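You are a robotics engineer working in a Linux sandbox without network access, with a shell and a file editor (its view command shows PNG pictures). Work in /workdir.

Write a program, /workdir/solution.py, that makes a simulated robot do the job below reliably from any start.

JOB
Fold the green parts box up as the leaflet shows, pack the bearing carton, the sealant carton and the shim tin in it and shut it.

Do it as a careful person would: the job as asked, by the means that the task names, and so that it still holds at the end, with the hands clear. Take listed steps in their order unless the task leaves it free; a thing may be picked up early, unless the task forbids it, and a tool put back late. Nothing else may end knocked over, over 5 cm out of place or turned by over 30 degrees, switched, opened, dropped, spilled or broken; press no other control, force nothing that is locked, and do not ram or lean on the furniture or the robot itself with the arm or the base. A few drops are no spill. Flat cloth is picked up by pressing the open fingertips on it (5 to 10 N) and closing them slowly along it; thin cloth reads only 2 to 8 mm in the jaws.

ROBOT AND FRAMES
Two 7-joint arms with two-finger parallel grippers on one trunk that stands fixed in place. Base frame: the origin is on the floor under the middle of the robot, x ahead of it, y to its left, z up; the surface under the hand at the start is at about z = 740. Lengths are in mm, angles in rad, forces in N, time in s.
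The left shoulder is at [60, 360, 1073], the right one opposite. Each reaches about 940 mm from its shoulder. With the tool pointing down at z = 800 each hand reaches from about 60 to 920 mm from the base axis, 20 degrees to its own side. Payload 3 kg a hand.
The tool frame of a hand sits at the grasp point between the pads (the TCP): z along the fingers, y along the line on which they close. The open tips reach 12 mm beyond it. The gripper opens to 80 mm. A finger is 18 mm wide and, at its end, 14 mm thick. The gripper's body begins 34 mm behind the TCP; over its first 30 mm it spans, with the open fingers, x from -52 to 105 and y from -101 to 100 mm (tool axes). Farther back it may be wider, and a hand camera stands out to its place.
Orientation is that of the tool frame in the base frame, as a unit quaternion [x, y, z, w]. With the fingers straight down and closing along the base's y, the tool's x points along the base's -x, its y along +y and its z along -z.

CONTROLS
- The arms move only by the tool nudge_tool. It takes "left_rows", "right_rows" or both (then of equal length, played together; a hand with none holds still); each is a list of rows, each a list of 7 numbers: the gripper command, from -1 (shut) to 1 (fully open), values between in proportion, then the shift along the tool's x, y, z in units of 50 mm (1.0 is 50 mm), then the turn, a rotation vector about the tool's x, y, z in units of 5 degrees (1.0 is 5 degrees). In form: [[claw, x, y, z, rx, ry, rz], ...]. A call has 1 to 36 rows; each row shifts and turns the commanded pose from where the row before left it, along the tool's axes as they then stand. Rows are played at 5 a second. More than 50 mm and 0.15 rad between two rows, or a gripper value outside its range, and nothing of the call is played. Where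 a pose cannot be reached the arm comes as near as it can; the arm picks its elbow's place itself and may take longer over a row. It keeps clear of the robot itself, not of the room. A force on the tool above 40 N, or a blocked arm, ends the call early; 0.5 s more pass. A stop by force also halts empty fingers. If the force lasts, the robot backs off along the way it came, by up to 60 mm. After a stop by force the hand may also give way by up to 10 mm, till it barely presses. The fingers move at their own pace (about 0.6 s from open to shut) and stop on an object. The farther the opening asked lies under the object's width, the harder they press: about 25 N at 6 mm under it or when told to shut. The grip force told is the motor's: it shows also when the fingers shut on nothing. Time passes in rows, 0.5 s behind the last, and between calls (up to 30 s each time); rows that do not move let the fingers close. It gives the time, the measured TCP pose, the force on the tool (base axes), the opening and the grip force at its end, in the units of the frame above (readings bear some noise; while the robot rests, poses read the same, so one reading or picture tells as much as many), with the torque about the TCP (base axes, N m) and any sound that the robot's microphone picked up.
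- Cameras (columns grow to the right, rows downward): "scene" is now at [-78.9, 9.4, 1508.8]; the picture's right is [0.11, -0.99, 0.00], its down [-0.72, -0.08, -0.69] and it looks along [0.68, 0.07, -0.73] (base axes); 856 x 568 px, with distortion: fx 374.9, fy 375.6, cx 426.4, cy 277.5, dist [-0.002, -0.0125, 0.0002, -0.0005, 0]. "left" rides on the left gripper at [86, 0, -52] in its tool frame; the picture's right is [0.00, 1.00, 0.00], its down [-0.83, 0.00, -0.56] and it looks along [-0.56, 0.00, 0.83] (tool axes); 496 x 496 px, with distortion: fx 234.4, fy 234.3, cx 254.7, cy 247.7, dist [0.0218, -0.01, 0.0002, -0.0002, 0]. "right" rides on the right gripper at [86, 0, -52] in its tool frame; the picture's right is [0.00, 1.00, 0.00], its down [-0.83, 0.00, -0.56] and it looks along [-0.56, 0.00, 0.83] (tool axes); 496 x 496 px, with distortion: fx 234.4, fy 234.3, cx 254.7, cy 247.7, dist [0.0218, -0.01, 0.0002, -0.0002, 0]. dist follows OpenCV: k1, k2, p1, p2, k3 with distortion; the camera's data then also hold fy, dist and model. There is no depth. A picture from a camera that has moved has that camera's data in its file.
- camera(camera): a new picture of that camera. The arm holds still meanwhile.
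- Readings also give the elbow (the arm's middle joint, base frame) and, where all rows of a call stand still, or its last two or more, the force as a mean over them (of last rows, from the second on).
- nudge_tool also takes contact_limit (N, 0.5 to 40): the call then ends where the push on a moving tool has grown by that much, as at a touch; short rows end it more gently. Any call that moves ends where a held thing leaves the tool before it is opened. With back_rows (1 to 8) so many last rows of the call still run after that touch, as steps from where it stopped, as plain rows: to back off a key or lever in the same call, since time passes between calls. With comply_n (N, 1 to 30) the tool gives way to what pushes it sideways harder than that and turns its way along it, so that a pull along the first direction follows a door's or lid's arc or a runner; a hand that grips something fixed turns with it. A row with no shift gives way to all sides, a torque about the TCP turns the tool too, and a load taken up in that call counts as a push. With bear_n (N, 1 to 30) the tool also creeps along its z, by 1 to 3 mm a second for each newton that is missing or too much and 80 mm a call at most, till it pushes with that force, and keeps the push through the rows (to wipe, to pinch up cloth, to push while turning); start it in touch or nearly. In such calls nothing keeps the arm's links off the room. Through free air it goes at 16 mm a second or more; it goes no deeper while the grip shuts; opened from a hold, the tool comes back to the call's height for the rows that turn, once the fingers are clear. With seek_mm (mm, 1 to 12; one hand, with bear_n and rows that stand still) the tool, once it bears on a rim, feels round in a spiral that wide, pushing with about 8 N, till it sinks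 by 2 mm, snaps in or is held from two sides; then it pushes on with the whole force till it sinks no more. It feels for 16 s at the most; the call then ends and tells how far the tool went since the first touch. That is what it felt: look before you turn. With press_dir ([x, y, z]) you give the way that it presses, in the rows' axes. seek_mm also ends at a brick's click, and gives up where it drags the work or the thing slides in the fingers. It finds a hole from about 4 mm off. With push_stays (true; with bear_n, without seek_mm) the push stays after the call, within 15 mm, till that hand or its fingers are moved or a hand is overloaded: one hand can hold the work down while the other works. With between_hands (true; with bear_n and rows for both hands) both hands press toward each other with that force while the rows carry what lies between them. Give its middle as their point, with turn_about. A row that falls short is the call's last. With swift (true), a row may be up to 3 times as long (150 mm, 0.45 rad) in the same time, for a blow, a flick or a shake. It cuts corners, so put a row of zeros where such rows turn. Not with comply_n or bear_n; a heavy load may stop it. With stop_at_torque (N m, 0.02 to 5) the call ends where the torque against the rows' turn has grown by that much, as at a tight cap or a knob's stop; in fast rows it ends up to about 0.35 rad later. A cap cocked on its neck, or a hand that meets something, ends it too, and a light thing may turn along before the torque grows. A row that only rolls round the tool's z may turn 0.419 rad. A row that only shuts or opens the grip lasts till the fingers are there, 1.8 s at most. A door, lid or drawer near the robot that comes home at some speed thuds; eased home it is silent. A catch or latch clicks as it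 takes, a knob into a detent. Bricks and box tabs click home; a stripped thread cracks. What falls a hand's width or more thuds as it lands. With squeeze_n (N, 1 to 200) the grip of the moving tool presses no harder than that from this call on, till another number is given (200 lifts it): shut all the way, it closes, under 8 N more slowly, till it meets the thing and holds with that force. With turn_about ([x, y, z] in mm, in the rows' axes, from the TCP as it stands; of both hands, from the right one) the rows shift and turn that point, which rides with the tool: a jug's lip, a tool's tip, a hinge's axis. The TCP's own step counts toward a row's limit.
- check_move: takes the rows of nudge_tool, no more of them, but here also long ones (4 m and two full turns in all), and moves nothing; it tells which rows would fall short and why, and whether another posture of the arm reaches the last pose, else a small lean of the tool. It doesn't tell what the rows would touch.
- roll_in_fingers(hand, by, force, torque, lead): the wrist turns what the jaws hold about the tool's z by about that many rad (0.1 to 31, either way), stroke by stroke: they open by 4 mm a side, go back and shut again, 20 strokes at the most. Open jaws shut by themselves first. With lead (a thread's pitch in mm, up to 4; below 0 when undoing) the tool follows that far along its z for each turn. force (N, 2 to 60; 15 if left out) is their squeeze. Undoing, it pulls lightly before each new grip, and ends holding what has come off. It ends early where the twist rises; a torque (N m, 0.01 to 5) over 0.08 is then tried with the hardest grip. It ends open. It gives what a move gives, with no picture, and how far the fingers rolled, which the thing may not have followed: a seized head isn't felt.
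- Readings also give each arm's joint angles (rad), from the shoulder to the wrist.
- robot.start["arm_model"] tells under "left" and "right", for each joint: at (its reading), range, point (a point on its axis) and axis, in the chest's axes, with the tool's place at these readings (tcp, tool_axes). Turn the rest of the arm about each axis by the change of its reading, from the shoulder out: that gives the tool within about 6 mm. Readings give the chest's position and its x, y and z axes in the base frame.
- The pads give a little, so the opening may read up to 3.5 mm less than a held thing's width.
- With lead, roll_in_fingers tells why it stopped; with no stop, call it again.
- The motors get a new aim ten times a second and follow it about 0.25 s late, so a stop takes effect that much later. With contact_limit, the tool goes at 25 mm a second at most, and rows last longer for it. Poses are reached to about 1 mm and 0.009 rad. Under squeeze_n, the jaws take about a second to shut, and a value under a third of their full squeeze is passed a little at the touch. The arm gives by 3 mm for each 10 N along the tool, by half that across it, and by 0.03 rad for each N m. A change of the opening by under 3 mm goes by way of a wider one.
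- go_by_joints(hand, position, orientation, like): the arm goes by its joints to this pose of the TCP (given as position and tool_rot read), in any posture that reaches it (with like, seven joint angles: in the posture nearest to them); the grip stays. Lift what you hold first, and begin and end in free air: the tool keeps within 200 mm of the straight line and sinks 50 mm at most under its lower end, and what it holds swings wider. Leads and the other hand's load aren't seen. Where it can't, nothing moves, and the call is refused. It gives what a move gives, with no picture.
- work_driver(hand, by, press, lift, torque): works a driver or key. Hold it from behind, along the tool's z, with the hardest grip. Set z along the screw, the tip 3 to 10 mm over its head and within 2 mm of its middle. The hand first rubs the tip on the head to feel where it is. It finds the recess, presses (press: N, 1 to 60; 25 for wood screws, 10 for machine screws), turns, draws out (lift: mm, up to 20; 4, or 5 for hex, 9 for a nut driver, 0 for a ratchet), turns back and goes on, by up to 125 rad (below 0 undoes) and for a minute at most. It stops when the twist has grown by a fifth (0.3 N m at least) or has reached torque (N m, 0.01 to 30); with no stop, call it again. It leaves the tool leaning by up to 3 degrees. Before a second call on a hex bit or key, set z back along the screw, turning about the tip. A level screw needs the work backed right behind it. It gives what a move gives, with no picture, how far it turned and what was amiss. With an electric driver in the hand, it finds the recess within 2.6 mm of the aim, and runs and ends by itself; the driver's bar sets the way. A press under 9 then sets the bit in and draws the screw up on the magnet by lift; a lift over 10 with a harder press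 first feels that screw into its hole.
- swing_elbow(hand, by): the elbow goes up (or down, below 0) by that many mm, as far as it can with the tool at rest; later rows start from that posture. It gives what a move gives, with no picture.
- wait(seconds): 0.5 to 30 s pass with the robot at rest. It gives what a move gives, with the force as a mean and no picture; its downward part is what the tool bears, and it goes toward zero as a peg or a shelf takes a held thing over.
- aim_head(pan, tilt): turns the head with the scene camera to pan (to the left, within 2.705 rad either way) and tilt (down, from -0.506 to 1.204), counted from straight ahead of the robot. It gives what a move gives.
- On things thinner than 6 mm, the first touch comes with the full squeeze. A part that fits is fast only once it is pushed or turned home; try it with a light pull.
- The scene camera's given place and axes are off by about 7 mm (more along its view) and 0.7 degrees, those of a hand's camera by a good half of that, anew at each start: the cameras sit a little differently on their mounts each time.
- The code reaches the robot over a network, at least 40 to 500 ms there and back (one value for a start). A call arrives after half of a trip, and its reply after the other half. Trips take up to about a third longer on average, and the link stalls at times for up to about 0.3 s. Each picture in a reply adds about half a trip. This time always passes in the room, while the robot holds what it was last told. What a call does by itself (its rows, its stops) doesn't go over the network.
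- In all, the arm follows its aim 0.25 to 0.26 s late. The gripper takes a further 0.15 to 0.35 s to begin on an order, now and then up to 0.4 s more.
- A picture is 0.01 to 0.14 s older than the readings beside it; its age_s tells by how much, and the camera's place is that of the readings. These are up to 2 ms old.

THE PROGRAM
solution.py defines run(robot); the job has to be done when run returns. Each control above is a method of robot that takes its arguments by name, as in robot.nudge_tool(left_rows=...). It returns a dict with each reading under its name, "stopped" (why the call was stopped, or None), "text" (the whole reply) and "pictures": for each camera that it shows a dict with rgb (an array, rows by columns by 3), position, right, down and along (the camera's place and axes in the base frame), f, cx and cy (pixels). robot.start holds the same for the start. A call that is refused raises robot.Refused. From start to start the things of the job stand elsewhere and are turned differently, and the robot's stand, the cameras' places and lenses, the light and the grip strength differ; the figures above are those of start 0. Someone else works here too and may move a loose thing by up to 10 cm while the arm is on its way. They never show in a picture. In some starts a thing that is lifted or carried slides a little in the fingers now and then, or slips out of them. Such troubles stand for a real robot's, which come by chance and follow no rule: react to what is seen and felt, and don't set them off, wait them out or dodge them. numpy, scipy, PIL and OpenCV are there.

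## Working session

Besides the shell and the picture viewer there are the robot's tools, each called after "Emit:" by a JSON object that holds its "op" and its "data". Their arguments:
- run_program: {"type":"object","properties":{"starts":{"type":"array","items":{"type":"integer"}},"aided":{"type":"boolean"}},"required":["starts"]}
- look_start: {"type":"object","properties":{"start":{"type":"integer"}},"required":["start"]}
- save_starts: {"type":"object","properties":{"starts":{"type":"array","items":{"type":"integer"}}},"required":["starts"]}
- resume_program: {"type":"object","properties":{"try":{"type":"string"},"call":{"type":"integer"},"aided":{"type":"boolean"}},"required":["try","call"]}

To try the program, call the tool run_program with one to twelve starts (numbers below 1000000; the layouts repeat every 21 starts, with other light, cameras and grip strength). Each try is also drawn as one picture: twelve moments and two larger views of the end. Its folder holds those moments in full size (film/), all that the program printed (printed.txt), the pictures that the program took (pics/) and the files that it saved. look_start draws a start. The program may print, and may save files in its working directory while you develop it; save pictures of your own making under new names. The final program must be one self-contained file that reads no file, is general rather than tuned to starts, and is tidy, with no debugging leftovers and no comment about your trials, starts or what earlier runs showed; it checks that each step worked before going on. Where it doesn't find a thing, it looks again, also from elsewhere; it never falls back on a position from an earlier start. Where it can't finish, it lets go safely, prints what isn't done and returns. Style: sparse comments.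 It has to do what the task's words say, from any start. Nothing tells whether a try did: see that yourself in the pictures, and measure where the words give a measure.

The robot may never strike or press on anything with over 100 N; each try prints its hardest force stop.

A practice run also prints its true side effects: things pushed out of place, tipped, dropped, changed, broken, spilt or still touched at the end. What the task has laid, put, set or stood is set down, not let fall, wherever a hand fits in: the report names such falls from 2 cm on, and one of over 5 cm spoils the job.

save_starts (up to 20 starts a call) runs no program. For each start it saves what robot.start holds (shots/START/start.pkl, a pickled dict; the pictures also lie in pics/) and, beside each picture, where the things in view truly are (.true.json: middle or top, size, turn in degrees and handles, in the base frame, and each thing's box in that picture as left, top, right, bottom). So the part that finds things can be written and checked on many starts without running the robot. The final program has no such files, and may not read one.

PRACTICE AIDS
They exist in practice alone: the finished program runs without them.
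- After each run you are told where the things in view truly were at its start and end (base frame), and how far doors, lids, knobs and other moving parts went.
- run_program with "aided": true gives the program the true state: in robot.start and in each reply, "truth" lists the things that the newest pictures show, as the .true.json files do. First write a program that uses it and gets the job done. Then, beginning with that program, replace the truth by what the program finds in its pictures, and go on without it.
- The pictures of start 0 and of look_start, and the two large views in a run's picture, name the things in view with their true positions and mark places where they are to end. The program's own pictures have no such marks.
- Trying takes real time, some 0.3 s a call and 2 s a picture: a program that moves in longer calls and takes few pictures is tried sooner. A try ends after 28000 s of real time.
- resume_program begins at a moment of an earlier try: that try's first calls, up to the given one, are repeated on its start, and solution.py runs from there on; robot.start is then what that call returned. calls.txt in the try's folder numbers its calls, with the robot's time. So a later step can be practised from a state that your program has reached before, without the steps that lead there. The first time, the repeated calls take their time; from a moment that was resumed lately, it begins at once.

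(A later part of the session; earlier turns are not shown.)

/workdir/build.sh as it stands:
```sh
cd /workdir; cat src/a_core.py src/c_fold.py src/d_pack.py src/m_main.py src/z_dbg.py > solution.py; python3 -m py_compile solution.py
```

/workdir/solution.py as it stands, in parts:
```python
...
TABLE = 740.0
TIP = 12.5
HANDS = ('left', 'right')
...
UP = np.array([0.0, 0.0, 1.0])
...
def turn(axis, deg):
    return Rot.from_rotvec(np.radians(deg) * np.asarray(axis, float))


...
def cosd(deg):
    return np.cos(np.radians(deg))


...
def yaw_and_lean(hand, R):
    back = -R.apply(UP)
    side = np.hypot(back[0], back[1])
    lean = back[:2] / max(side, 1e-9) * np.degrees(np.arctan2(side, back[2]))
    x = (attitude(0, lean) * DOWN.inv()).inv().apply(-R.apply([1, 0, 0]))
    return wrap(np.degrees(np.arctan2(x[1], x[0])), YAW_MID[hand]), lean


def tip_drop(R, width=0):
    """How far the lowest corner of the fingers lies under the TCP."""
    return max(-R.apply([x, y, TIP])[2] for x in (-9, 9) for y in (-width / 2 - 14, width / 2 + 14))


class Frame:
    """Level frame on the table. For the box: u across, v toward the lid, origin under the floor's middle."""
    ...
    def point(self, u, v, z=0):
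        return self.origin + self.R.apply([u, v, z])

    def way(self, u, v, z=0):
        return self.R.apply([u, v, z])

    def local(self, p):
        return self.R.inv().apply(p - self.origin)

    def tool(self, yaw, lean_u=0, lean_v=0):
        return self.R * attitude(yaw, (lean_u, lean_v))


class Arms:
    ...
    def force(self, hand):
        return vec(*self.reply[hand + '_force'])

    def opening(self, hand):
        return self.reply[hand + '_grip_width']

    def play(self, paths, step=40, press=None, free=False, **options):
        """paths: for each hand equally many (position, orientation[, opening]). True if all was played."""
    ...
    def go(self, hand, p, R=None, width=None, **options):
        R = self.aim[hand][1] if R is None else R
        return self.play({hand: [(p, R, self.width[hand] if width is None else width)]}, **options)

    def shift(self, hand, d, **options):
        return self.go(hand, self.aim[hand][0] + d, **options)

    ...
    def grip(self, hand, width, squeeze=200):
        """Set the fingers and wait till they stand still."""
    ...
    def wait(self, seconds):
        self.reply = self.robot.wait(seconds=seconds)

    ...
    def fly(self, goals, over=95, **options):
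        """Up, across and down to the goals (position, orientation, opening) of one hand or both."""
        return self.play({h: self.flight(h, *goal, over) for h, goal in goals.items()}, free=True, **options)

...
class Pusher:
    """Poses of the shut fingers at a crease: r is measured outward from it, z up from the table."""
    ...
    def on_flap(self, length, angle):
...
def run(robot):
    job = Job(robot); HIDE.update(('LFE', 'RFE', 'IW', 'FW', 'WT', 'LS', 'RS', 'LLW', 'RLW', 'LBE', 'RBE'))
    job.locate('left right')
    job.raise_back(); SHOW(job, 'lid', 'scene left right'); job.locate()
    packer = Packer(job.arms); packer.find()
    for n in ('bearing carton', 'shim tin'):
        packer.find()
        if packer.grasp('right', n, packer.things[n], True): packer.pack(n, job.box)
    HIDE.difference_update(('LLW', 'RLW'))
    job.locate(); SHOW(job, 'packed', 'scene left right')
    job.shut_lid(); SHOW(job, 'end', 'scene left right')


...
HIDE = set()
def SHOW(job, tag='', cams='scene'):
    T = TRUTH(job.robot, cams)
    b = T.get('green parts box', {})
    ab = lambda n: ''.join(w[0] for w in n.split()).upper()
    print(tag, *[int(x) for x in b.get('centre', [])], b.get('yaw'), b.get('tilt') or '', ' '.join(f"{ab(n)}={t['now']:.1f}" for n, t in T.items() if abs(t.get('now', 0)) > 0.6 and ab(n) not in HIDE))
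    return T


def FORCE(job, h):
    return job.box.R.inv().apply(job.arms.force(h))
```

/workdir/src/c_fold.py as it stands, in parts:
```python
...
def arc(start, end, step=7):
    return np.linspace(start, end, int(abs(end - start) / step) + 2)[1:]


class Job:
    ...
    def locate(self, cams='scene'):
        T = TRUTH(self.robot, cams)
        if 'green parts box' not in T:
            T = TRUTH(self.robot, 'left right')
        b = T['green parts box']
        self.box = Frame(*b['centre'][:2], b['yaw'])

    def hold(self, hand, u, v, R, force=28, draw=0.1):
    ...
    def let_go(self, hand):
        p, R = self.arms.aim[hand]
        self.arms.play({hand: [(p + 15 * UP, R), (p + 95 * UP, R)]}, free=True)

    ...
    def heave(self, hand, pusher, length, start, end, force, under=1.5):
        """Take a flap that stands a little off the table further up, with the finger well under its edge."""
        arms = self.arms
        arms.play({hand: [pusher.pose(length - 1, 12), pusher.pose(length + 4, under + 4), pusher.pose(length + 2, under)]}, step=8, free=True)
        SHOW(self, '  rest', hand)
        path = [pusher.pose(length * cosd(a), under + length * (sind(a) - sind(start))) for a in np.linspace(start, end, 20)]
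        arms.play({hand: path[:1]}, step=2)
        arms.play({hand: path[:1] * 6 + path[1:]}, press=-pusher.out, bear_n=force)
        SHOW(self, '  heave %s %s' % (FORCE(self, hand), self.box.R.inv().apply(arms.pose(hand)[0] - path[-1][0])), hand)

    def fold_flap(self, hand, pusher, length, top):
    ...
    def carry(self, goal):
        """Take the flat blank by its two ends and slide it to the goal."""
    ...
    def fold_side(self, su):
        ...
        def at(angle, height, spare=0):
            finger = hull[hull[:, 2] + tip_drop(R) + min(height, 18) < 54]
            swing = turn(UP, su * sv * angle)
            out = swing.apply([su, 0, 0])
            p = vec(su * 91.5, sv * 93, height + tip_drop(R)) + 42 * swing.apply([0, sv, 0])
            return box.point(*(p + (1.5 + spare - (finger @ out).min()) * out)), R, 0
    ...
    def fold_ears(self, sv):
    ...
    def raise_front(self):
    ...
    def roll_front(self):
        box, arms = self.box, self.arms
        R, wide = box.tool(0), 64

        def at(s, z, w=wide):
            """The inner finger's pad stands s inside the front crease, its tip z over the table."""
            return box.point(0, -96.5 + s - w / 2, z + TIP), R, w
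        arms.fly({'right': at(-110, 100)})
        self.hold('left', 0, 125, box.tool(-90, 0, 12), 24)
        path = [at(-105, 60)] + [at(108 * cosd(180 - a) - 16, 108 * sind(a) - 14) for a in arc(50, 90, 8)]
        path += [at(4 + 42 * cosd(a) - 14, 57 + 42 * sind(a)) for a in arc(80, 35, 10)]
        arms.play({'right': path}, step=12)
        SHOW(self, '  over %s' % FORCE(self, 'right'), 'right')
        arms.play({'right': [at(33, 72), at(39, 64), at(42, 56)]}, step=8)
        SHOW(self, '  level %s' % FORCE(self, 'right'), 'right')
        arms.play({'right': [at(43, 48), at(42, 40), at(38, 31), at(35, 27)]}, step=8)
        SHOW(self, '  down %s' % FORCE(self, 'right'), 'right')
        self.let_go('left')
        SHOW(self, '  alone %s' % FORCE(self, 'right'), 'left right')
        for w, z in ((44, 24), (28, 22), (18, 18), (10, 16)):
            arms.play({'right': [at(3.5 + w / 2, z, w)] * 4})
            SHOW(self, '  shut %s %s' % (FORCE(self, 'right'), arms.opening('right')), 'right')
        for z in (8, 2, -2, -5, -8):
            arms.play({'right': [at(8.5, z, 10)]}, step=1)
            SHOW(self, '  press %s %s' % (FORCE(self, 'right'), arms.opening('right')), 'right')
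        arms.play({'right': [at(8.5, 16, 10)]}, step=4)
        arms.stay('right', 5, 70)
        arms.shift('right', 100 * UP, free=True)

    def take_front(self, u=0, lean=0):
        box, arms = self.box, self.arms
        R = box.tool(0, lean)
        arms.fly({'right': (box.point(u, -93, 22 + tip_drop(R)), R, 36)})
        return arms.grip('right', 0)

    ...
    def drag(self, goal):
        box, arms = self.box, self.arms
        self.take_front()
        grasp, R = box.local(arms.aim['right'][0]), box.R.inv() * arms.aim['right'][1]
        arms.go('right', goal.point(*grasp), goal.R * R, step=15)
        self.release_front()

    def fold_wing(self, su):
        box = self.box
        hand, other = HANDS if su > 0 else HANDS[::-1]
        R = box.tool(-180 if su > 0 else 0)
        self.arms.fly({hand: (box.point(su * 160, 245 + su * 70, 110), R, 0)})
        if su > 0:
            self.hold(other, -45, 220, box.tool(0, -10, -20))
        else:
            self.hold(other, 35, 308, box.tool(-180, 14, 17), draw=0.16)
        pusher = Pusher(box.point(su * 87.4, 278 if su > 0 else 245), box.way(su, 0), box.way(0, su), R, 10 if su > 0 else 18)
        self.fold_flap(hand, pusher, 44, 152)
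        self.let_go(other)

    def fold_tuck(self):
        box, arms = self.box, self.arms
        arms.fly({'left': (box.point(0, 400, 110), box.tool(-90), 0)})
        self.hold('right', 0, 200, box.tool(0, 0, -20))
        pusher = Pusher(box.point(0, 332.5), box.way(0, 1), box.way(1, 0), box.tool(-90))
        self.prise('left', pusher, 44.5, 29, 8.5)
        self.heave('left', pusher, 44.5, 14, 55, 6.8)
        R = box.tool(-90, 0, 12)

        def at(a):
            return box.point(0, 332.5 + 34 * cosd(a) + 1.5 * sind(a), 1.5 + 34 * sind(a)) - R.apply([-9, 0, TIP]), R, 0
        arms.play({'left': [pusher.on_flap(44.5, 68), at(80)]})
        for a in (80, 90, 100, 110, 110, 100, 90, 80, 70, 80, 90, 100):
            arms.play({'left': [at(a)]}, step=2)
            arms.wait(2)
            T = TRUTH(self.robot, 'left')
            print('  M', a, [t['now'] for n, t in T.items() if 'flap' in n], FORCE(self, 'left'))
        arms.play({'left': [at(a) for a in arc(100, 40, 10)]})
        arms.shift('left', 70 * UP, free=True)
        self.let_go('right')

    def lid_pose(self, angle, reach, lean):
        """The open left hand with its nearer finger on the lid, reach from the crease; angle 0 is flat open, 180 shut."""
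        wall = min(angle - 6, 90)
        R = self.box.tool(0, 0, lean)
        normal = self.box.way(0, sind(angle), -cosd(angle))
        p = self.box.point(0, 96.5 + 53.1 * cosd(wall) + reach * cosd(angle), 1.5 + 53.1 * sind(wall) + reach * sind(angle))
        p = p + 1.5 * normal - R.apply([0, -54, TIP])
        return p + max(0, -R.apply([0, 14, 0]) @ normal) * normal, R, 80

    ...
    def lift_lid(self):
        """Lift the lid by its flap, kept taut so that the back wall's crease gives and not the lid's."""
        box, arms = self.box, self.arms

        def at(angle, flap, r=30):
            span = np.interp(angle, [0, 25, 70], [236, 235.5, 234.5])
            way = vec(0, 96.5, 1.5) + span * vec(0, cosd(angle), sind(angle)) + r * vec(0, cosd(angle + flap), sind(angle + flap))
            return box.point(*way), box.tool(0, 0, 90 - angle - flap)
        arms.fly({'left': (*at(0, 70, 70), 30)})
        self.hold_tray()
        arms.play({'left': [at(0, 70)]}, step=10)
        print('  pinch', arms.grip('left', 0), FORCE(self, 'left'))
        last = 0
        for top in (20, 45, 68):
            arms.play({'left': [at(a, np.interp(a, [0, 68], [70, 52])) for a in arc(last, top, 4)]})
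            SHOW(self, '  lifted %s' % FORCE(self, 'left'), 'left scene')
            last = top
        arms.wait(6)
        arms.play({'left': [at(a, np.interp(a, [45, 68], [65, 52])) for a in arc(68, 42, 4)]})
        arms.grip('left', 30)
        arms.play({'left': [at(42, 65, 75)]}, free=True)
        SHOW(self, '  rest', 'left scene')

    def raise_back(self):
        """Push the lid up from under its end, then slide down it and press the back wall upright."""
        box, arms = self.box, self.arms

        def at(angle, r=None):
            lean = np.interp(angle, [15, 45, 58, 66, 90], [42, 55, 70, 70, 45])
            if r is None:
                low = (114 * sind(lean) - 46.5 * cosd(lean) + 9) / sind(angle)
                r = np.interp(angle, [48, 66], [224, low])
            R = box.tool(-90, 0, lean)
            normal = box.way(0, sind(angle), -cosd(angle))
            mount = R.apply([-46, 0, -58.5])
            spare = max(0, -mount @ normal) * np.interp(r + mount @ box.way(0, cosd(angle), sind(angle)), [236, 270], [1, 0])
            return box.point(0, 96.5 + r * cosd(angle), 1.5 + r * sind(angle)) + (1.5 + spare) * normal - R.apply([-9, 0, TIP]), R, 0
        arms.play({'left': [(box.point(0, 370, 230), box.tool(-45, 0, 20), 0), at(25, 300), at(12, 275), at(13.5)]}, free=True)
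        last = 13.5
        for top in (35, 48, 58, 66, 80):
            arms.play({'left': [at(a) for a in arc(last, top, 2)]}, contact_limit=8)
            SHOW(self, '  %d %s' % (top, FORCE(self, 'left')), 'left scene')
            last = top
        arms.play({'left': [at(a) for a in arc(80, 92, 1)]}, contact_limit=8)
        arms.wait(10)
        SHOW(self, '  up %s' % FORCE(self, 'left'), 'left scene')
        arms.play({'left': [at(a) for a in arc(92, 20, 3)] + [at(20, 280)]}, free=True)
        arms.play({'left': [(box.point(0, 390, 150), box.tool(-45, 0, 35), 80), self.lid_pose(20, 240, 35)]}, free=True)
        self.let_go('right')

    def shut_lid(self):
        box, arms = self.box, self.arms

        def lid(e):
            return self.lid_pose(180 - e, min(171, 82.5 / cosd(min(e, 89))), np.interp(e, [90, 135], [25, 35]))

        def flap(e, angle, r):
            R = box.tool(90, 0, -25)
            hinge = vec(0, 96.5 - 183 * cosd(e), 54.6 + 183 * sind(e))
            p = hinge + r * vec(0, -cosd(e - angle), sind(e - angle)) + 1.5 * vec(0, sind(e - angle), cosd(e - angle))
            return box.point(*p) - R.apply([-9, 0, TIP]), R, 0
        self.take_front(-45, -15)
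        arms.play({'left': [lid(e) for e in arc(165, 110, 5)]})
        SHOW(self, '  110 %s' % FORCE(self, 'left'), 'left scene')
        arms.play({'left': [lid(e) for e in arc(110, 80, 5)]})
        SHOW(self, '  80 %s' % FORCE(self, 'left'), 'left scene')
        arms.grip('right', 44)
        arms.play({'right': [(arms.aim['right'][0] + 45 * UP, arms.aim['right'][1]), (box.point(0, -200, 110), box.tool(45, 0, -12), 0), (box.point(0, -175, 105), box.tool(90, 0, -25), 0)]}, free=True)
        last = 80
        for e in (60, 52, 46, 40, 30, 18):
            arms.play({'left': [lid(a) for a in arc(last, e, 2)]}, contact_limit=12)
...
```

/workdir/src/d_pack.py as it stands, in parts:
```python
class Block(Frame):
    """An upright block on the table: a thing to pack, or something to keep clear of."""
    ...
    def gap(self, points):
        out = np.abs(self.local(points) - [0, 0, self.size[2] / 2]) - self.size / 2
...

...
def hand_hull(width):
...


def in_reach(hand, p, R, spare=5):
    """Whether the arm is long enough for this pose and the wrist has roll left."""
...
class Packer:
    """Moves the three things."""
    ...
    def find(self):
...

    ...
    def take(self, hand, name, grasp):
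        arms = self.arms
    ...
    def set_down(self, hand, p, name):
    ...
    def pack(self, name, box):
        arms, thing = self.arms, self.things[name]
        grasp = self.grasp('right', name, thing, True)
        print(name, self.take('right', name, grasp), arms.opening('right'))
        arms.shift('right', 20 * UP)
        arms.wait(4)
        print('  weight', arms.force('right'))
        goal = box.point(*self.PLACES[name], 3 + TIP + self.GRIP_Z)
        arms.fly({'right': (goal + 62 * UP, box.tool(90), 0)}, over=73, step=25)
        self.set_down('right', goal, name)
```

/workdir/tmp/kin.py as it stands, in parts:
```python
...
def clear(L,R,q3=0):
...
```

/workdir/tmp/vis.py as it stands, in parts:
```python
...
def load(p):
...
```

Emit:
{"op": "resume_program", "data": {"try": "032_start10", "call": 292, "aided": true}}

```text
start 10: the program ran to its end; ended at 810 s after 111 calls; force stops 3, the hardest at 53 N; side effects: spares lid is still touched; picture: runs/033_start10/film.png
truly, at the start (base frame, mm): green parts box middle [645.0, 199.0, 741.0], turned -2.0 degrees; bearing carton middle [709.0, -209.0, 749.0], turned -118.0 degrees; green parts box inside top [645.0, 200.0, 743.0], turned -2.0 degrees; sealant carton middle [870.0, -15.0, 750.0], turned 166.0 degrees; shim tin middle [820.0, -253.0, 749.0], turned -165.0 degrees; green parts box left side middle [527.0, 203.0, 741.0], turned to -0.0 degrees (shut 90.0, open 0.0); green parts box left back ear middle [532.0, 325.0, 741.0], turned to 0.0 degrees (shut 90.0, open 0.0); green parts box left front ear middle [523.0, 81.0, 741.0], turned to -0.0 degrees (shut 90.0, open 0.0); green parts box back wall middle [650.0, 322.0, 741.0], turned to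 -0.0 degrees (shut 90.0, open 0.0); green parts box front wall middle [641.0, 76.0, 741.0], turned to -0.0 degrees (shut 90.0, open 0.0); green parts box left lid wing middle [546.0, 447.0, 741.0], turned to 0.0 degrees (shut 90.0, open 0.0); green parts box wall top middle [640.0, 46.0, 741.0], turned to -0.0 degrees (shut 90.0, open 0.0); green parts box inner wall middle [639.0, 16.0, 741.0], turned to -0.0 degrees (shut 90.0, open 0.0); green parts box lid middle [654.0, 440.0, 741.0], turned to 0.0 degrees (shut 90.0, open 0.0); green parts box right side middle [763.0, 195.0, 741.0], turned to 0.0 degrees (shut 90.0, open 0.0); green parts box right back ear middle [768.0, 317.0, 741.0], turned to 0.0 degrees (shut 90.0, open 0.0)
truly, at the end (base frame, mm): green parts box middle [633.0, -196.0, 741.0], turned -1.0 degrees; bearing carton middle [608.0, -165.0, 752.0], turned -91.0 degrees; green parts box inside top [634.0, -195.0, 743.0], turned -1.0 degrees; sealant carton middle [870.0, -15.0, 750.0], turned 166.0 degrees; shim tin middle [606.0, -231.0, 752.0], turned -137.0 degrees; green parts box wall top middle [632.0, -290.0, 796.0], turned to 73.5 degrees (shut 90.0, open 0.0); green parts box lid middle [635.0, -120.0, 880.0], turned to 29.5 degrees (shut 90.0, open 0.0); green parts box inner wall middle [632.0, -286.0, 770.0], turned to 105.4 degrees (shut 90.0, open 0.0); green parts box lid flap middle [634.0, -172.0, 969.0], turned to 64.3 degrees (shut 90.0, open 0.0); green parts box front wall middle [632.0, -293.0, 768.0], turned to 89.7 degrees (shut 90.0, open 0.0); green parts box left lid wing middle [542.0, -139.0, 877.0], turned to 74.9 degrees (shut 90.0, open 0.0); green parts box right lid wing middle [724.0, -142.0, 877.0],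 turned to 82.1 degrees (shut 90.0, open 0.0); green parts box right side middle [726.0, -198.0, 768.0], turned to 88.5 degrees (shut 90.0, open 0.0); green parts box left side middle [541.0, -195.0, 768.0], turned to 88.4 degrees (shut 90.0, open 0.0); green parts box back wall middle [635.0, -95.0, 768.0], turned to 79.6 degrees (shut 90.0, open 0.0); green parts box left back ear middle [572.0, -102.0, 769.0], turned to 88.7 degrees (shut 90.0, open 0.0)
truly, parts that move: green parts box left side turns from 90 (shut) to 0 (open) degrees: -0 at the start, -0 to 89.1 on the way, 88.4 at the end; green parts box left back ear turns from 90 (shut) to 0 (open) degrees: 0 at the start, 0 to 90 on the way, 88.7 at the end; green parts box left front ear turns from 90 (shut) to 0 (open) degrees: -0 at the start, -0 to 89.9 on the way, 89.9 at the end; green parts box back wall turns from 90 (shut) to 0 (open) degrees: -0 at the start, -0 to 90.5 on the way, 79.6 at the end; green parts box front wall turns from 90 (shut) to 0 (open) degrees: -0 at the start, -0 to 89.9 on the way, 89.7 at the end; green parts box left lid wing turns from 90 (shut) to 0 (open) degrees: 0 at the start, 0 to 78.6 on the way, 74.9 at the end; green parts box wall top turns from 90 (shut) to 0 (open) degrees: -0 at the start, -0 to 76 on the way, 73.5 at the end; green parts box inner wall turns from 90 (shut) to 0 (open) degrees: -0 at the start, -0 to 105.6 on the way, 105.4 at the end
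  ! stopped in row 19 (left hand): the force on the tool passed its limit at 40 N (the readings are from after the stop); the commanded pose is now the measured one
  35 [0.  0.  0.5] 641 -19 741 0.0  LF=64.3 L=-1.0 BW=18.6
  48 [ 0.4  0.  -0.3] 640 -31 741 1.0  LF=64.1 L=4.7 BW=42.6
  58 [ 0.2  1.6 -0.2] 639 -56 741 1.0  L=5.2 LF=74.7 BW=40.0
  66 [0.  1.7 0.8] 639 -58 741 1.0  L=6.0 LF=70.9 BW=43.4
  80 [0.  0.6 1.4] 638 -61 741 1.0  L=6.7 LF=70.4 BW=42.3
  up [0.8 1.  1.1] 638 -63 741 1.0  L=6.6 LF=70.9 BW=42.3
  ! stopped in row 27 (left hand): the force on the tool passed its limit at 40 N (the readings are from after the stop); the commanded pose is now the measured one
lid 634 -178 741 0.0  BW=20.0 L=1.2 LF=64.0
bearing carton True 51.4
  weight [ 0.2  0.  -0.9]
  down True [ 1.  -0.7  4.7] [ 0.4 -0.9  0.2]
shim tin True 52.1
  weight [ 1.1 -0.4 -1.3]
  down True [0.8 0.3 0. ] [-0.2  0.3 -0.4]
packed 634 -178 741 0.0  BW=20.0 LF=64.0 LLW=78.5 L=1.1
  110 [ 0.4  0.6 -0.4] 633 -177 742 0.0  LF=64.5 L=11.2 RLW=82.1 LLW=78.5 BW=60.5
  80 [0.6 0.4 0.5] 633 -177 742 0.0  L=11.7 LF=64.5 RLW=82.1 LLW=78.5 BW=89.2
  60 [-1.1  0.9  0.6] 633 -178 741 0.0  L=29.3 LF=64.5 LLW=78.5 RLW=82.1 BW=90.5
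  52 [-1.6  1.2  0.6] 633 -178 741 0.0  L=37.3 RLW=82.1 LLW=78.5 LF=64.5 BW=90.5
  46 [0.4 0.6 3.1] 633 -179 741 0.0  L=40.1 RLW=82.1 LLW=77.6 BW=90.5 LF=64.5
  40 [0.7 0.8 2. ] 633 -181 741 0.0  L=40.0 RLW=82.1 LLW=77.0 BW=90.5 LF=64.5
  30 [0.3 0.6 3.1] 633 -183 741 0.0  L=40.0 RLW=82.1 BW=90.5 LLW=76.5 LF=64.5
  18 [0.  0.7 2.8] 633 -184 741 0.0  L=40.0 BW=90.5 RLW=82.1 LLW=76.1 LF=64.5
  flap [-0.4  0.2  2.7] [-0.3  0.9 -0.7] 632 -184 741 0.0  L=39.9 BW=90.5 RLW=82.1 LLW=76.1 LF=64.5
  ! stopped in row 3 (left hand): the force on the tool passed its limit at 53 N (the readings are from after the stop); the commanded pose is now the measured one
  in [0.  1.  2.6] [-0.1  0.  -0.9] 634 -193 741 -1.0  L=40.0 BW=90.5 LF=64.4 RLW=82.2 LLW=75.2
  free [0.2 1.4 0.5] 634 -194 741 -1.0  L=39.8 LF=64.4 BW=90.5 RLW=82.2 LLW=75.2
  shut [-0.3  1.1  1.6] 633 -196 741 -1.0  L=39.8 BW=90.5 LF=64.4 RLW=82.2 LLW=74.9
  off 633 -196 741 -1.0  L=29.5 LF=64.4 LLW=74.9 RLW=82.2 BW=79.6
end 633 -196 741 -1.0  L=29.5 LF=64.3 LLW=74.9 RLW=82.1 BW=79.6
```

```bash
cd /workdir
cat > tmp/k2.py <<'E'
import sys; sys.path[:0]=['.','tmp']
from solution import *
from kin import clear,ik,follow
def test(b,su,hu,hv,lean,pv,drift,top=168):
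    R=b.tool(-180 if su>0 else 0); P=Pusher(b.point(su*87.4,pv),b.way(su,0),b.way(0,su),R,drift)
    Q=b.tool(0 if su>0 else -180,*lean); H=(b.point(hu,hv,3+tip_drop(Q)),Q)
    out=[]
    for pose in (P.pose(44,0,0,5,-1),P.on_flap(44,top)):
        out.append(clear(pose,H) if su>0 else clear(H,pose))
    print(b.origin[:2],b.yaw,su,hu,hv,lean,pv,drift,'|',out[0][:40],'|',out[1][:40])
b=Frame(640,-40,0)
test(b,-1,35,308,(14,17),245,18,152); test(b,1,-45,220,(-10,-20),278,10,152)
for b in (Frame(640,-20,0),Frame(690,-20,12),Frame(720,-20,20)):
    test(b,-1,35,280,(14,17),228,0); test(b,-1,35,265,(14,20),228,0);test(b,-1,40,250,(14,20),235,0)
    test(b,1,-45,235,(-10,-20),275,0); test(b,1,-45,245,(-15,-20),262,0)
E
python3 tmp/k2.py
```

```text
[640. -40.] 0 -1 35 308 (14, 17) 245 18 | gap   55 (5-6) err 0 0 q4 -1.69 -1.43 q7 | gap   33 (5-6) err 0 0 q4 -1.69 -1.45 q7
[640. -40.] 0 1 -45 220 (-10, -20) 278 10 | gap   25 (5-6) err 0 0 q4 -1.33 -1.51 q7 | gap   29 (5-6) err 0 0 q4 -1.77 -1.51 q7
[640. -20.] 0 -1 35 280 (14, 17) 228 0 | gap   52 (5-6) err 0 0 q4 -1.68 -1.42 q7 | gap   12 (5-6) err 0 0 q4 -1.68 -1.34 q7
[640. -20.] 0 -1 35 265 (14, 20) 228 0 | gap   53 (5-6) err 0 0 q4 -1.68 -1.42 q7 | gap   12 (5-6) err 0 0 q4 -1.68 -1.34 q7
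[640. -20.] 0 -1 40 250 (14, 20) 235 0 | gap   51 (5-6) err 0 0 q4 -1.65 -1.38 q7 | gap    1 (5-6) err 0 0 q4 -1.65 -1.30 q7
[640. -20.] 0 1 -45 235 (-10, -20) 275 0 | gap   13 (5-6) err 0 0 q4 -1.35 -1.37 q7 | gap    5 (5-6) err 0 0 q4 -1.78 -1.37 q7
[640. -20.] 0 1 -45 245 (-15, -20) 262 0 | gap   17 (5-6) err 0 0 q4 -1.34 -1.38 q7 | gap    5 (5-6) err 0 0 q4 -1.77 -1.38 q7
[690. -20.] 12 -1 35 280 (14, 17) 228 0 | gap   44 (5-6) err 0 0 q4 -1.78 -1.55 q7 | gap   12 (5-6) err 0 0 q4 -1.78 -1.35 q7
[690. -20.] 12 -1 35 265 (14, 20) 228 0 | gap   46 (5-6) err 0 0 q4 -1.77 -1.55 q7 | gap   11 (5-6) err 0 0 q4 -1.77 -1.35 q7
[690. -20.] 12 -1 40 250 (14, 20) 235 0 | gap   46 (5-6) err 0 0 q4 -1.73 -1.53 q7 | gap   -1 (5-6) err 0 0 q4 -1.73 -1.32 q7
[690. -20.] 12 1 -45 235 (-10, -20) 275 0 | gap   20 (5-6) err 0 0 q4 -1.43 -1.38 q7 | gap    3 (5-6) err 0 0 q4 -1.86 -1.38 q7
[690. -20.] 12 1 -45 245 (-15, -20) 262 0 | gap   26 (5-6) err 0 0 q4 -1.40 -1.41 q7 | gap   -1 (5-6) err 0 0 q4 -1.84 -1.41 q7
[720. -20.] 20 -1 35 280 (14, 17) 228 0 | gap   40 (5-6) err 0 0 q4 -1.86 -1.64 q7 | gap   14 (5-6) err 0 0 q4 -1.86 -1.37 q7
[720. -20.] 20 -1 35 265 (14, 20) 228 0 | gap   42 (5-6) err 0 0 q4 -1.84 -1.64 q7 | gap   11 (5-6) err 0 0 q4 -1.84 -1.37 q7
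[720. -20.] 20 -1 40 250 (14, 20) 235 0 | gap   41 (5-6) err 0 0 q4 -1.80 -1.63 q7 | gap   -1 (5-6) err 0 0 q4 -1.80 -1.35 q7
[720. -20.] 20 1 -45 235 (-10, -20) 275 0 | gap   24 (5-6) err 0 0 q4 -1.50 -1.41 q7 | gap    4 (5-6) err 0 0 q4 -1.92 -1.41 q7
[720. -20.] 20 1 -45 245 (-15, -20) 262 0 | gap   27 (5-6) err 0 0 q4 -1.47 -1.44 q7 | gap   -2 (5-6) err 0 0 q4 -1.90 -1.44 q7
```

```bash
cd /workdir; python3 - <<'E'
s=open('src/c_fold.py').read()
i=s.index('    def raise_back(self):'); j=s.index('    def shut_lid(self):')
s=s[:i]+'''    def raise_back(self):
        """Push the lid up from under its end till the back wall stands, and let it down again."""
        box, arms = self.box, self.arms
        arms.play({'left': [(box.point(0, 380, 230), box.tool(0, 0, 20), 80), self.lid_pose(20, 260), self.lid_pose(14, 210)]}, free=True)
        arms.play({'left': [self.lid_pose(a, 172) for a in arc(12, 101, 4)]}, contact_limit=10)
        arms.wait(10)
        SHOW(self, '  up %s' % FORCE(self, 'left'), 'left scene')
        arms.play({'left': [self.lid_pose(a, 172) for a in arc(101, 18, 5)]}, free=True)
        self.let_go('right')

'''+s[j:]
s=s.replace("def lid_pose(self, angle, reach, lean):","def lid_pose(self, angle, reach):").replace("R = self.box.tool(0, 0, lean)\n        normal","R = self.box.tool(0, 0, np.interp(angle, [45, 90], [35, 25]))\n        normal")
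s=s.replace("min(171, 82.5 / cosd(min(e, 89))), np.interp(e, [90, 135], [25, 35]))","min(172, 82.5 / cosd(min(e, 89))))").replace("arc(165, 110, 5)","arc(162, 110, 5)").replace("wall = min(angle - 6, 90)","wall = min(angle - 9, 90)")
s=s.replace('''        last = 0
        for top in (20, 45, 68):
            arms.play({'left': [at(a, np.interp(a, [0, 68], [70, 52])) for a in arc(last, top, 4)]})
            SHOW(self, '  lifted %s' % FORCE(self, 'left'), 'left scene')
            last = top
''','''        arms.play({'left': [at(a, np.interp(a, [0, 68], [70, 52])) for a in arc(0, 68, 4)]})
''')
# wings, flap
s=s.replace("self.hold(other, -45, 220, box.tool(0, -10, -20))","self.hold(other, -45, 225, box.tool(0, -10, -20))").replace("self.hold(other, 35, 308, box.tool(-180, 14, 17), draw=0.16)","self.hold(other, 35, 272, box.tool(-180, 14, 20), draw=0.16)")
s=s.replace("278 if su > 0 else 245), box.way(su, 0), box.way(0, su), R, 10 if su > 0 else 18)","278 if su > 0 else 228), box.way(su, 0), box.way(0, su), R, 10 if su > 0 else 4)").replace("self.fold_flap(hand, pusher, 44, 152)","self.fold_flap(hand, pusher, 44, 166)")
i=s.index("        arms.play({'left': [pusher.on_flap(44.5, 68), at(80)]})"); j=s.index("        arms.shift('left', 70 * UP, free=True)")
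s=s[:i]+'''        arms.play({'left': [pusher.on_flap(44.5, 68)] + [at(a) for a in arc(72, 112)]})
        arms.wait(4)
        arms.play({'left': [at(a) for a in arc(112, 40, 10)]})
'''+s[j:]
# click
i=s.index("        for w, z in ((44, 24), (28, 22), (18, 18), (10, 16)):"); j=s.index("    def take_front(")
s=s[:i]+'''        for w, z in ((44, 24), (28, 22), (14, 18)):
            arms.play({'right': [at(3.5 + w / 2, z, w)] * 2})
            arms.grip('right', w)
        arms.go('right', at(3.5, 17, 0)[0])
        print('  pinched', arms.grip('right', 0, 8))
        arms.go('right', at(3.5, 9, 0)[0], step=3)
        arms.go('right', at(3.5, -5, 0)[0], step=1)
        SHOW(self, '  pressed %s %s' % (FORCE(self, 'right'), arms.opening('right')), 'right')
        arms.go('right', at(3.5, 14, 0)[0], step=4)
        arms.grip('right', 60)
        arms.shift('right', 100 * UP, free=True)

'''+s[j:]
for l in ("        SHOW(self, '  over %s' % FORCE(self, 'right'), 'right')\n","        SHOW(self, '  level %s' % FORCE(self, 'right'), 'right')\n","        SHOW(self, '  down %s' % FORCE(self, 'right'), 'right')\n","        SHOW(self, '  alone %s' % FORCE(self, 'right'), 'left right')\n","        SHOW(self, '  rest', hand)\n"):
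    s=s.replace(l,'')
open('src/c_fold.py','w').write(s)

s=open('src/d_pack.py').read()
s=s.replace("        arms.shift('right', 20 * UP)\n        arms.wait(4)\n        print('  weight', arms.force('right'))\n","")
s+='''
    def spot(self, hand, name, grasp, zones):
        """Where to put a thing out of the way, within easy reach of the right hand: (block, turn) or None."""
        thing, others = self.things[name], self.others(name)
        options = []
        for x, y, spin in product(range(620, 810, 14), range(-286, 100, 13), (0, -30, 30, -60, 60, 90)):
            to = Block(x, y, thing.yaw + spin, thing.size)
            rim = to.rim()
            room = min(t.gap(rim) for t in others)
            parked = min(z.gap(rim) for z in zones) > 6
            if room > 18 and rim[:, 0].min() > 590 and rim[:, 1].min() > -305 and (parked or hand == 'left'):
                cost = np.linalg.norm(to.origin - thing.origin) + abs(spin) / 2 + 20 * max(0, 34 - room) + 1000 * (not parked)
                options.append((cost, to, spin))
        for _, to, spin in sorted(options, key=lambda o: o[0]):
            p, R = to.point(*thing.local(grasp[0])), turn(UP, spin) * grasp[1]
            hull = p + R.apply(hand_hull(thing.size[1] + 10))
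            if in_reach(hand, p, R) and all(t.gap(hull) > 4 for t in others) and self.grasp('right', name, to, True):
                return p, R

    def misplaced(self, zones):
        return [n for n, t in self.things.items() if min(z.gap(t.rim()) for z in zones) < 0 or not self.grasp('right', n, t, True)]

    def clear(self, zones):
        for _ in range(8):
            self.find()
            names = self.misplaced(zones)
            if not names:
                return
            for hand, name in product(HANDS[::-1], names):
                grasp = self.grasp(hand, name, self.things[name])
                goal = grasp and self.spot(hand, name, grasp, zones)
                if goal:
                    print('move', name, hand, grasp[0], yaw_and_lean(hand, grasp[1]), goal[0])
                    if self.take(hand, name, grasp):
                        self.arms.fly({hand: (goal[0] + 28 * UP, goal[1], 0)}, over=grasp[0][2] - TABLE - TIP + 28, step=25)
                        self.set_down(hand, goal[0], name)
                    else:
                        self.arms.grip(hand, 80)
                        self.arms.shift(hand, 80 * UP)
                    break
'''
open('src/d_pack.py','w').write(s)
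E
cat > src/m_main.py <<'E'


def work_zones(box, goal):
    zones = [Block(635, 180, 0, (370, 680, 60))]
    for t in (0, 0.5):
        f = Frame(*(box.origin + t * (goal.origin - box.origin))[:2], box.yaw + t * (goal.yaw - box.yaw))
        zones += [Block(*f.point(0, 85)[:2], f.yaw, (300, 490, 60)), Block(*f.point(0, -190)[:2], f.yaw, (196, 110, 60))]
    return zones


def run(robot):
    job = Job(robot)
    job.locate()
    goal = Frame(640, 130, -2)
    packer = Packer(job.arms); packer.clear(work_zones(job.box, goal))
    job.locate()
    job.carry(goal); SHOW(job, 'carried'); job.locate()
    for su in (-1, 1):
        job.fold_side(su); SHOW(job, 'side', 'left right'); job.locate()
    for sv in (1, -1):
        job.fold_ears(sv); SHOW(job, 'ears', 'scene left right'); job.locate()
    job.raise_front(); SHOW(job, 'front', 'scene left right')
    job.locate(); job.roll_front(); SHOW(job, 'rolled', 'scene left right')
    HIDE.update(('LFE', 'RFE', 'IW', 'FW', 'WT', 'LS', 'RS', 'LBE', 'RBE'))
    job.locate(); job.drag(Frame(640, -30, -3)); job.locate()
    for su in (-1, 1):
        job.fold_wing(su); SHOW(job, 'wing', 'left right'); job.locate()
    job.fold_tuck(); SHOW(job, 'tuck', 'left right'); job.locate()
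    job.drag(Frame(640, -10, 0)); job.locate()
    job.lift_lid(); job.raise_back(); SHOW(job, 'lid', 'scene left right'); job.locate()
    for n in packer.SIZES:
        packer.find()
        if packer.grasp('right', n, packer.things[n], True): packer.pack(n, job.box)
    job.locate(); SHOW(job, 'packed', 'scene left right')
    job.shut_lid(); SHOW(job, 'end', 'scene left right')
E
sh build.sh
cat > tmp/t_park.py <<'E'
import sys,json,glob,time; sys.path[:0]=['.','tmp']
from solution import *
for s in range(20):
    T={}
    for f in glob.glob(f'shots/{s}/pics/*.true.json'):
        d=json.load(open(f))
        for t in (d if isinstance(d,list) else d.get('things',d)): T[t['name']]=t
    b=T['green parts box']; Z=work_zones(Frame(*b['centre'][:2],b['yaw']),Frame(640,130,-2))
    P=Packer(None); P.things={n: Block(*T[n]['centre'][:2], T[n]['yaw'], z) for n, z in P.SIZES.items()}
    t0=time.time(); out=''
    for k in range(8):
        names=P.misplaced(Z)
        if not names: break
        for hand,name in product(HANDS[::-1],names):
            g=P.grasp(hand,name,P.things[name]); goal=g and P.spot(hand,name,g,Z)
            if goal:
                th=P.things[name]; spin=np.degrees((goal[1]*g[1].inv()).as_rotvec()[2]); o=goal[0]-turn(UP,spin).apply(g[0]-th.origin)
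                P.things[name]=Block(o[0],o[1],th.yaw+spin,th.size); out+=f" {name[:4]} {hand[0]} lean{np.linalg.norm(yaw_and_lean(hand,g[1])[1]):.0f}->({o[0]:.0f},{o[1]:.0f},{spin:.0f})"; break
        else: out+=' STUCK '+str(names); break
    print(s,'%.0fs'%(time.time()-t0),out)
E
python3 tmp/t_park.py
```

```text
0 11s  seal r lean0->(760,-195,-60) bear r lean0->(634,-247,0) shim r lean0->(788,-273,-30)
1 7s  bear r lean0->(802,-195,0) shim r lean0->(732,-260,0)
2 3s  seal r lean0->(704,-234,0)
3 7s  bear r lean0->(760,-247,0) STUCK ['shim tin']
4 6s  seal r lean0->(690,-221,0) bear r lean0->(634,-273,30)
5 10s  seal r lean0->(732,-208,-30) bear r lean0->(620,-195,-30) shim r lean45->(802,-260,0)
6 10s  seal r lean45->(802,-195,0) bear r lean0->(634,-208,0) shim r lean0->(732,-260,0)
7 9s  seal r lean0->(760,-195,-30) bear r lean0->(634,-221,0) shim r lean0->(788,-273,30)
8 6s  seal r lean0->(802,-195,60) shim r lean0->(732,-273,30)
9 10s  seal r lean0->(662,-195,60) bear r lean10->(802,-208,0) shim r lean0->(620,-273,30)
10 3s  seal r lean28->(620,-234,90)
11 11s  seal r lean0->(620,-234,0) bear r lean0->(732,-208,0) shim r lean0->(802,-260,0)
12 10s  seal r lean0->(774,-195,-30) bear r lean0->(634,-208,0) shim r lean10->(802,-260,-30)
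13 6s  seal r lean10->(648,-234,-60) shim r lean0->(802,-208,30)
14 8s  seal r lean0->(662,-286,90) shim r lean0->(788,-208,0)
15 7s  seal r lean20->(802,-234,0) bear r lean0->(634,-273,0)
16 7s  bear r lean0->(732,-208,0) shim r lean20->(802,-273,0)
17 9s  seal r lean10->(802,-208,0) bear r lean0->(676,-208,0) shim r lean10->(620,-273,-30)
18 44s  seal r lean0->(662,-208,0) bear r lean40->(802,-208,-30) shim l lean0->(760,13,0) shim l lean0->(760,13,0) shim l lean0->(760,13,0) shim l lean0->(760,13,0) shim l lean0->(760,13,0) shim l lean0->(760,13,0)
19 7s  bear r lean0->(634,-208,0) shim r lean0->(802,-208,0)
```

Emit:
{"op": "run_program", "data": {"starts": [10], "aided": true}}

```text
start 10: the program ran to its end; ended at 788 s after 345 calls; force stops 2, the hardest at 40 N; side effects: none; picture: runs/034_start10/film.png
truly, at the start (base frame, mm): green parts box middle [645.0, 199.0, 741.0], turned -2.0 degrees; bearing carton middle [709.0, -209.0, 749.0], turned -118.0 degrees; green parts box inside top [645.0, 200.0, 743.0], turned -2.0 degrees; sealant carton middle [870.0, -15.0, 750.0], turned 166.0 degrees; shim tin middle [820.0, -253.0, 749.0], turned -165.0 degrees; green parts box left side middle [527.0, 203.0, 741.0], turned to -0.0 degrees (shut 90.0, open 0.0); green parts box left back ear middle [532.0, 325.0, 741.0], turned to 0.0 degrees (shut 90.0, open 0.0); green parts box left front ear middle [523.0, 81.0, 741.0], turned to -0.0 degrees (shut 90.0, open 0.0); green parts box back wall middle [650.0, 322.0, 741.0], turned to -0.0 degrees (shut 90.0, open 0.0); green parts box front wall middle [641.0, 76.0, 741.0], turned to -0.0 degrees (shut 90.0, open 0.0); green parts box left lid wing middle [546.0, 447.0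, 741.0], turned to 0.0 degrees (shut 90.0, open 0.0); green parts box wall top middle [640.0, 46.0, 741.0], turned to -0.0 degrees (shut 90.0, open 0.0); green parts box inner wall middle [639.0, 16.0, 741.0], turned to -0.0 degrees (shut 90.0, open 0.0); green parts box lid middle [654.0, 440.0, 741.0], turned to 0.0 degrees (shut 90.0, open 0.0); green parts box right side middle [763.0, 195.0, 741.0], turned to 0.0 degrees (shut 90.0, open 0.0); green parts box right back ear middle [768.0, 317.0, 741.0], turned to 0.0 degrees (shut 90.0, open 0.0)
truly, at the end (base frame, mm): green parts box middle [644.0, 58.0, 741.0], turned 2.0 degrees; bearing carton middle [610.0, 68.0, 752.0], turned -91.0 degrees; green parts box inside top [644.0, 60.0, 743.0], turned 2.0 degrees; sealant carton middle [677.0, 39.0, 753.0], turned -92.0 degrees; shim tin middle [609.0, 2.0, 752.0], turned -136.0 degrees; green parts box inner wall middle [648.0, -75.0, 786.0], turned to 70.1 degrees (shut 90.0, open 0.0); green parts box wall top middle [648.0, -90.0, 763.0], turned to 40.1 degrees (shut 90.0, open 0.0); green parts box front wall middle [648.0, -64.0, 751.0], turned to 20.2 degrees (shut 90.0, open 0.0); green parts box right front ear middle [712.0, -36.0, 770.0], turned to 83.6 degrees (shut 90.0, open 0.0); green parts box left front ear middle [579.0, -41.0, 773.0], turned to 83.4 degrees (shut 90.0, open 0.0); green parts box right back ear middle [706.0, 156.0, 770.0], turned to 85.1 degrees (shut 90.0, open 0.0); green parts box left back ear middle [573.0, 154.0, 773.0], turned to 80.4 degrees (shut 90.0, open 0.0); green parts box back wall middle [640.0, 181.0, 747.0], turned to 12.5 degrees (shut 90.0, open 0.0); green parts box right side middle [738.0, 61.0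, 768.0], turned to 85.1 degrees (shut 90.0, open 0.0); green parts box left side middle [548.0, 55.0, 768.0], turned to 80.0 degrees (shut 90.0, open 0.0); green parts box lid middle [637.0, 297.0, 769.0], turned to -2.8 degrees (shut 90.0, open 0.0)
truly, parts that move: green parts box left side turns from 90 (shut) to 0 (open) degrees: -0 at the start, -0 to 147.5 on the way, 80 at the end; green parts box left back ear turns from 90 (shut) to 0 (open) degrees: 0 at the start, -30.7 to 139.2 on the way, 80.4 at the end; green parts box left front ear turns from 90 (shut) to 0 (open) degrees: -0 at the start, -29.4 to 143.7 on the way, 83.4 at the end; green parts box back wall turns from 90 (shut) to 0 (open) degrees: -0 at the start, -0.4 to 18.8 on the way, 12.5 at the end; green parts box front wall turns from 90 (shut) to 0 (open) degrees: -0 at the start, -0.1 to 91 on the way, 20.2 at the end; green parts box left lid wing turns from 90 (shut) to 0 (open) degrees: 0 at the start, 0 to 24.3 on the way, 5.2 at the end; green parts box wall top turns from 90 (shut) to 0 (open) degrees: -0 at the start, -0.4 to 74 on the way, 40.1 at the end; green parts box inner wall turns from 90 (shut) to 0 (open) degrees: -0 at the start, -0 to 120 on the way, 70.1 at the end
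lled 636 127 742 5.0  WT=71.7 IW=107.2 LBE=80.1 FW=89.8 RBE=86.0 RFE=89.6 LFE=89.6 RS=88.6 LS=88.6
  ! right hand out of reach, approached as far as the arm can: row 9 (row 9: the arm would meet the other arm; short by 17.0 mm and 0.0 rad)
  hold [-0.4 -1.  27.1]
  prise [-6.7 -1.4 -3. ] [-5.9 -1.6 -4.5]
  heave [0.1 0.9 0.2] [54.6  0.1 -0.5] 642 -16 742 -3.0  LLW=5.0 RLW=0.7
  top [ 0.3 -0.6 -1.1] 642 -16 742 -3.0  LLW=5.0 RLW=0.7
wing 640 -16 742 -2.0  LLW=5.0
  hold [-2.7 -3.8 27.3]
  prise [ 6.9  2.1 -3.3] [4.9 2.2 0.5]
  heave [ 5.2  0.3 -0.9] [ 7.7 -0.8  0.9] 646 -14 742 -1.0  RLW=42.8 LLW=5.0
  top [-2.  -0.9  5.6] 654 -12 742 1.0  RLW=160.3 LLW=5.1
wing 653 -13 742 2.0  RLW=95.6 LLW=5.1
  hold [-7.3 -2.6 29.8]
  prise [-2.3  7.4  0.9] [-0.7  0.5  0.1]
  heave [ 1.1  4.5 -0.1] [0.1 4.  0.1] 654 -13 742 2.0  LF=50.0 RLW=95.5 LLW=5.1
tuck 652 -15 742 2.0  LF=64.8 RLW=95.5 LLW=5.1
  ! stopped in row 12 (right hand): the force on the tool passed its limit at 40 N (the readings are from after the stop); the commanded pose is now the measured on
  palm [-1.1 -4.  25.4] [ 3.2 -1.9 -3.1]
  pinch 2.5 [1.3 2.9 0.4]
  rest 639 50 741 0.0  BW=18.6 LF=64.9 RLW=95.4 L=-1.9 LLW=5.2
  ! stopped in row 12 (left hand): the force on the tool passed its limit at 40 N (the readings are from after the stop); the commanded pose is now the measured one
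  up [-1.2 -1.8  2.9] 639 50 741 0.0  LF=64.9 BW=18.8 L=-1.9 RLW=95.4 LLW=5.2
lid 638 36 742 0.0  LF=62.2 L=-4.1 RLW=95.4
sealant carton True 31.4
  down True [-0.3  1.  -0.5] [ 0.3  0.4 -0.1]
bearing carton True 51.4
  down True [ 0.1  1.  -1.3] [ 0.8 -0.7  0.3]
shim tin True 52.1
  down True [-1.  -0.2  0.2] [ 0.3  0.3 -0.7]
packed 643 57 741 2.0  LF=60.7 L=-3.0 RLW=95.4 LLW=5.2
  110 [-0.1  0.1 -0.3] 644 58 741 2.0  LF=60.7 L=-2.8 RLW=95.4
  80 [ 0.3 -0.  -0.1] 644 58 741 2.0  BW=12.4 L=-2.8
  60 [-0.1  0.2  0.7] 644 58 741 2.0  BW=12.5 L=-2.8
  52 [ 0.6 -0.5 -0.3] 644 58 741 2.0  BW=12.5 L=-2.8
  46 [ 0.7  0.2 -1.1] 644 58 741 2.0  BW=12.5 L=-2.8
  40 [ 0.1  0.1 -0.2] 644 58 741 2.0  BW=12.5 L=-2.8
  30 [ 0.2 -0.1  0.8] 644 58 741 2.0  BW=12.5 L=-2.8
  18 [-1.  -0.6  0. ] 644 58 741 2.0  BW=12.5 L=-2.8
  flap [ 0.2 -0.7  0.5] [-0.2  0.1  0.6] 644 58 741 2.0  BW=12.5 L=-2.8
  in [-0.4  0.9 -1. ] [-0.2 -0.2  0.3] 644 58 741 2.0  BW=12.5 L=-2.8
  free [-0.6  0.5  0.6] 644 58 741 2.0  BW=12.5 L=-2.8
  shut [ 0.3 -0.3  0.3] 644 58 741 2.0  BW=12.5 L=-2.8
  off 644 58 741 2.0  BW=12.5 L=-2.8
end 644 58 741 2.0  BW=12.5 L=-2.8
```

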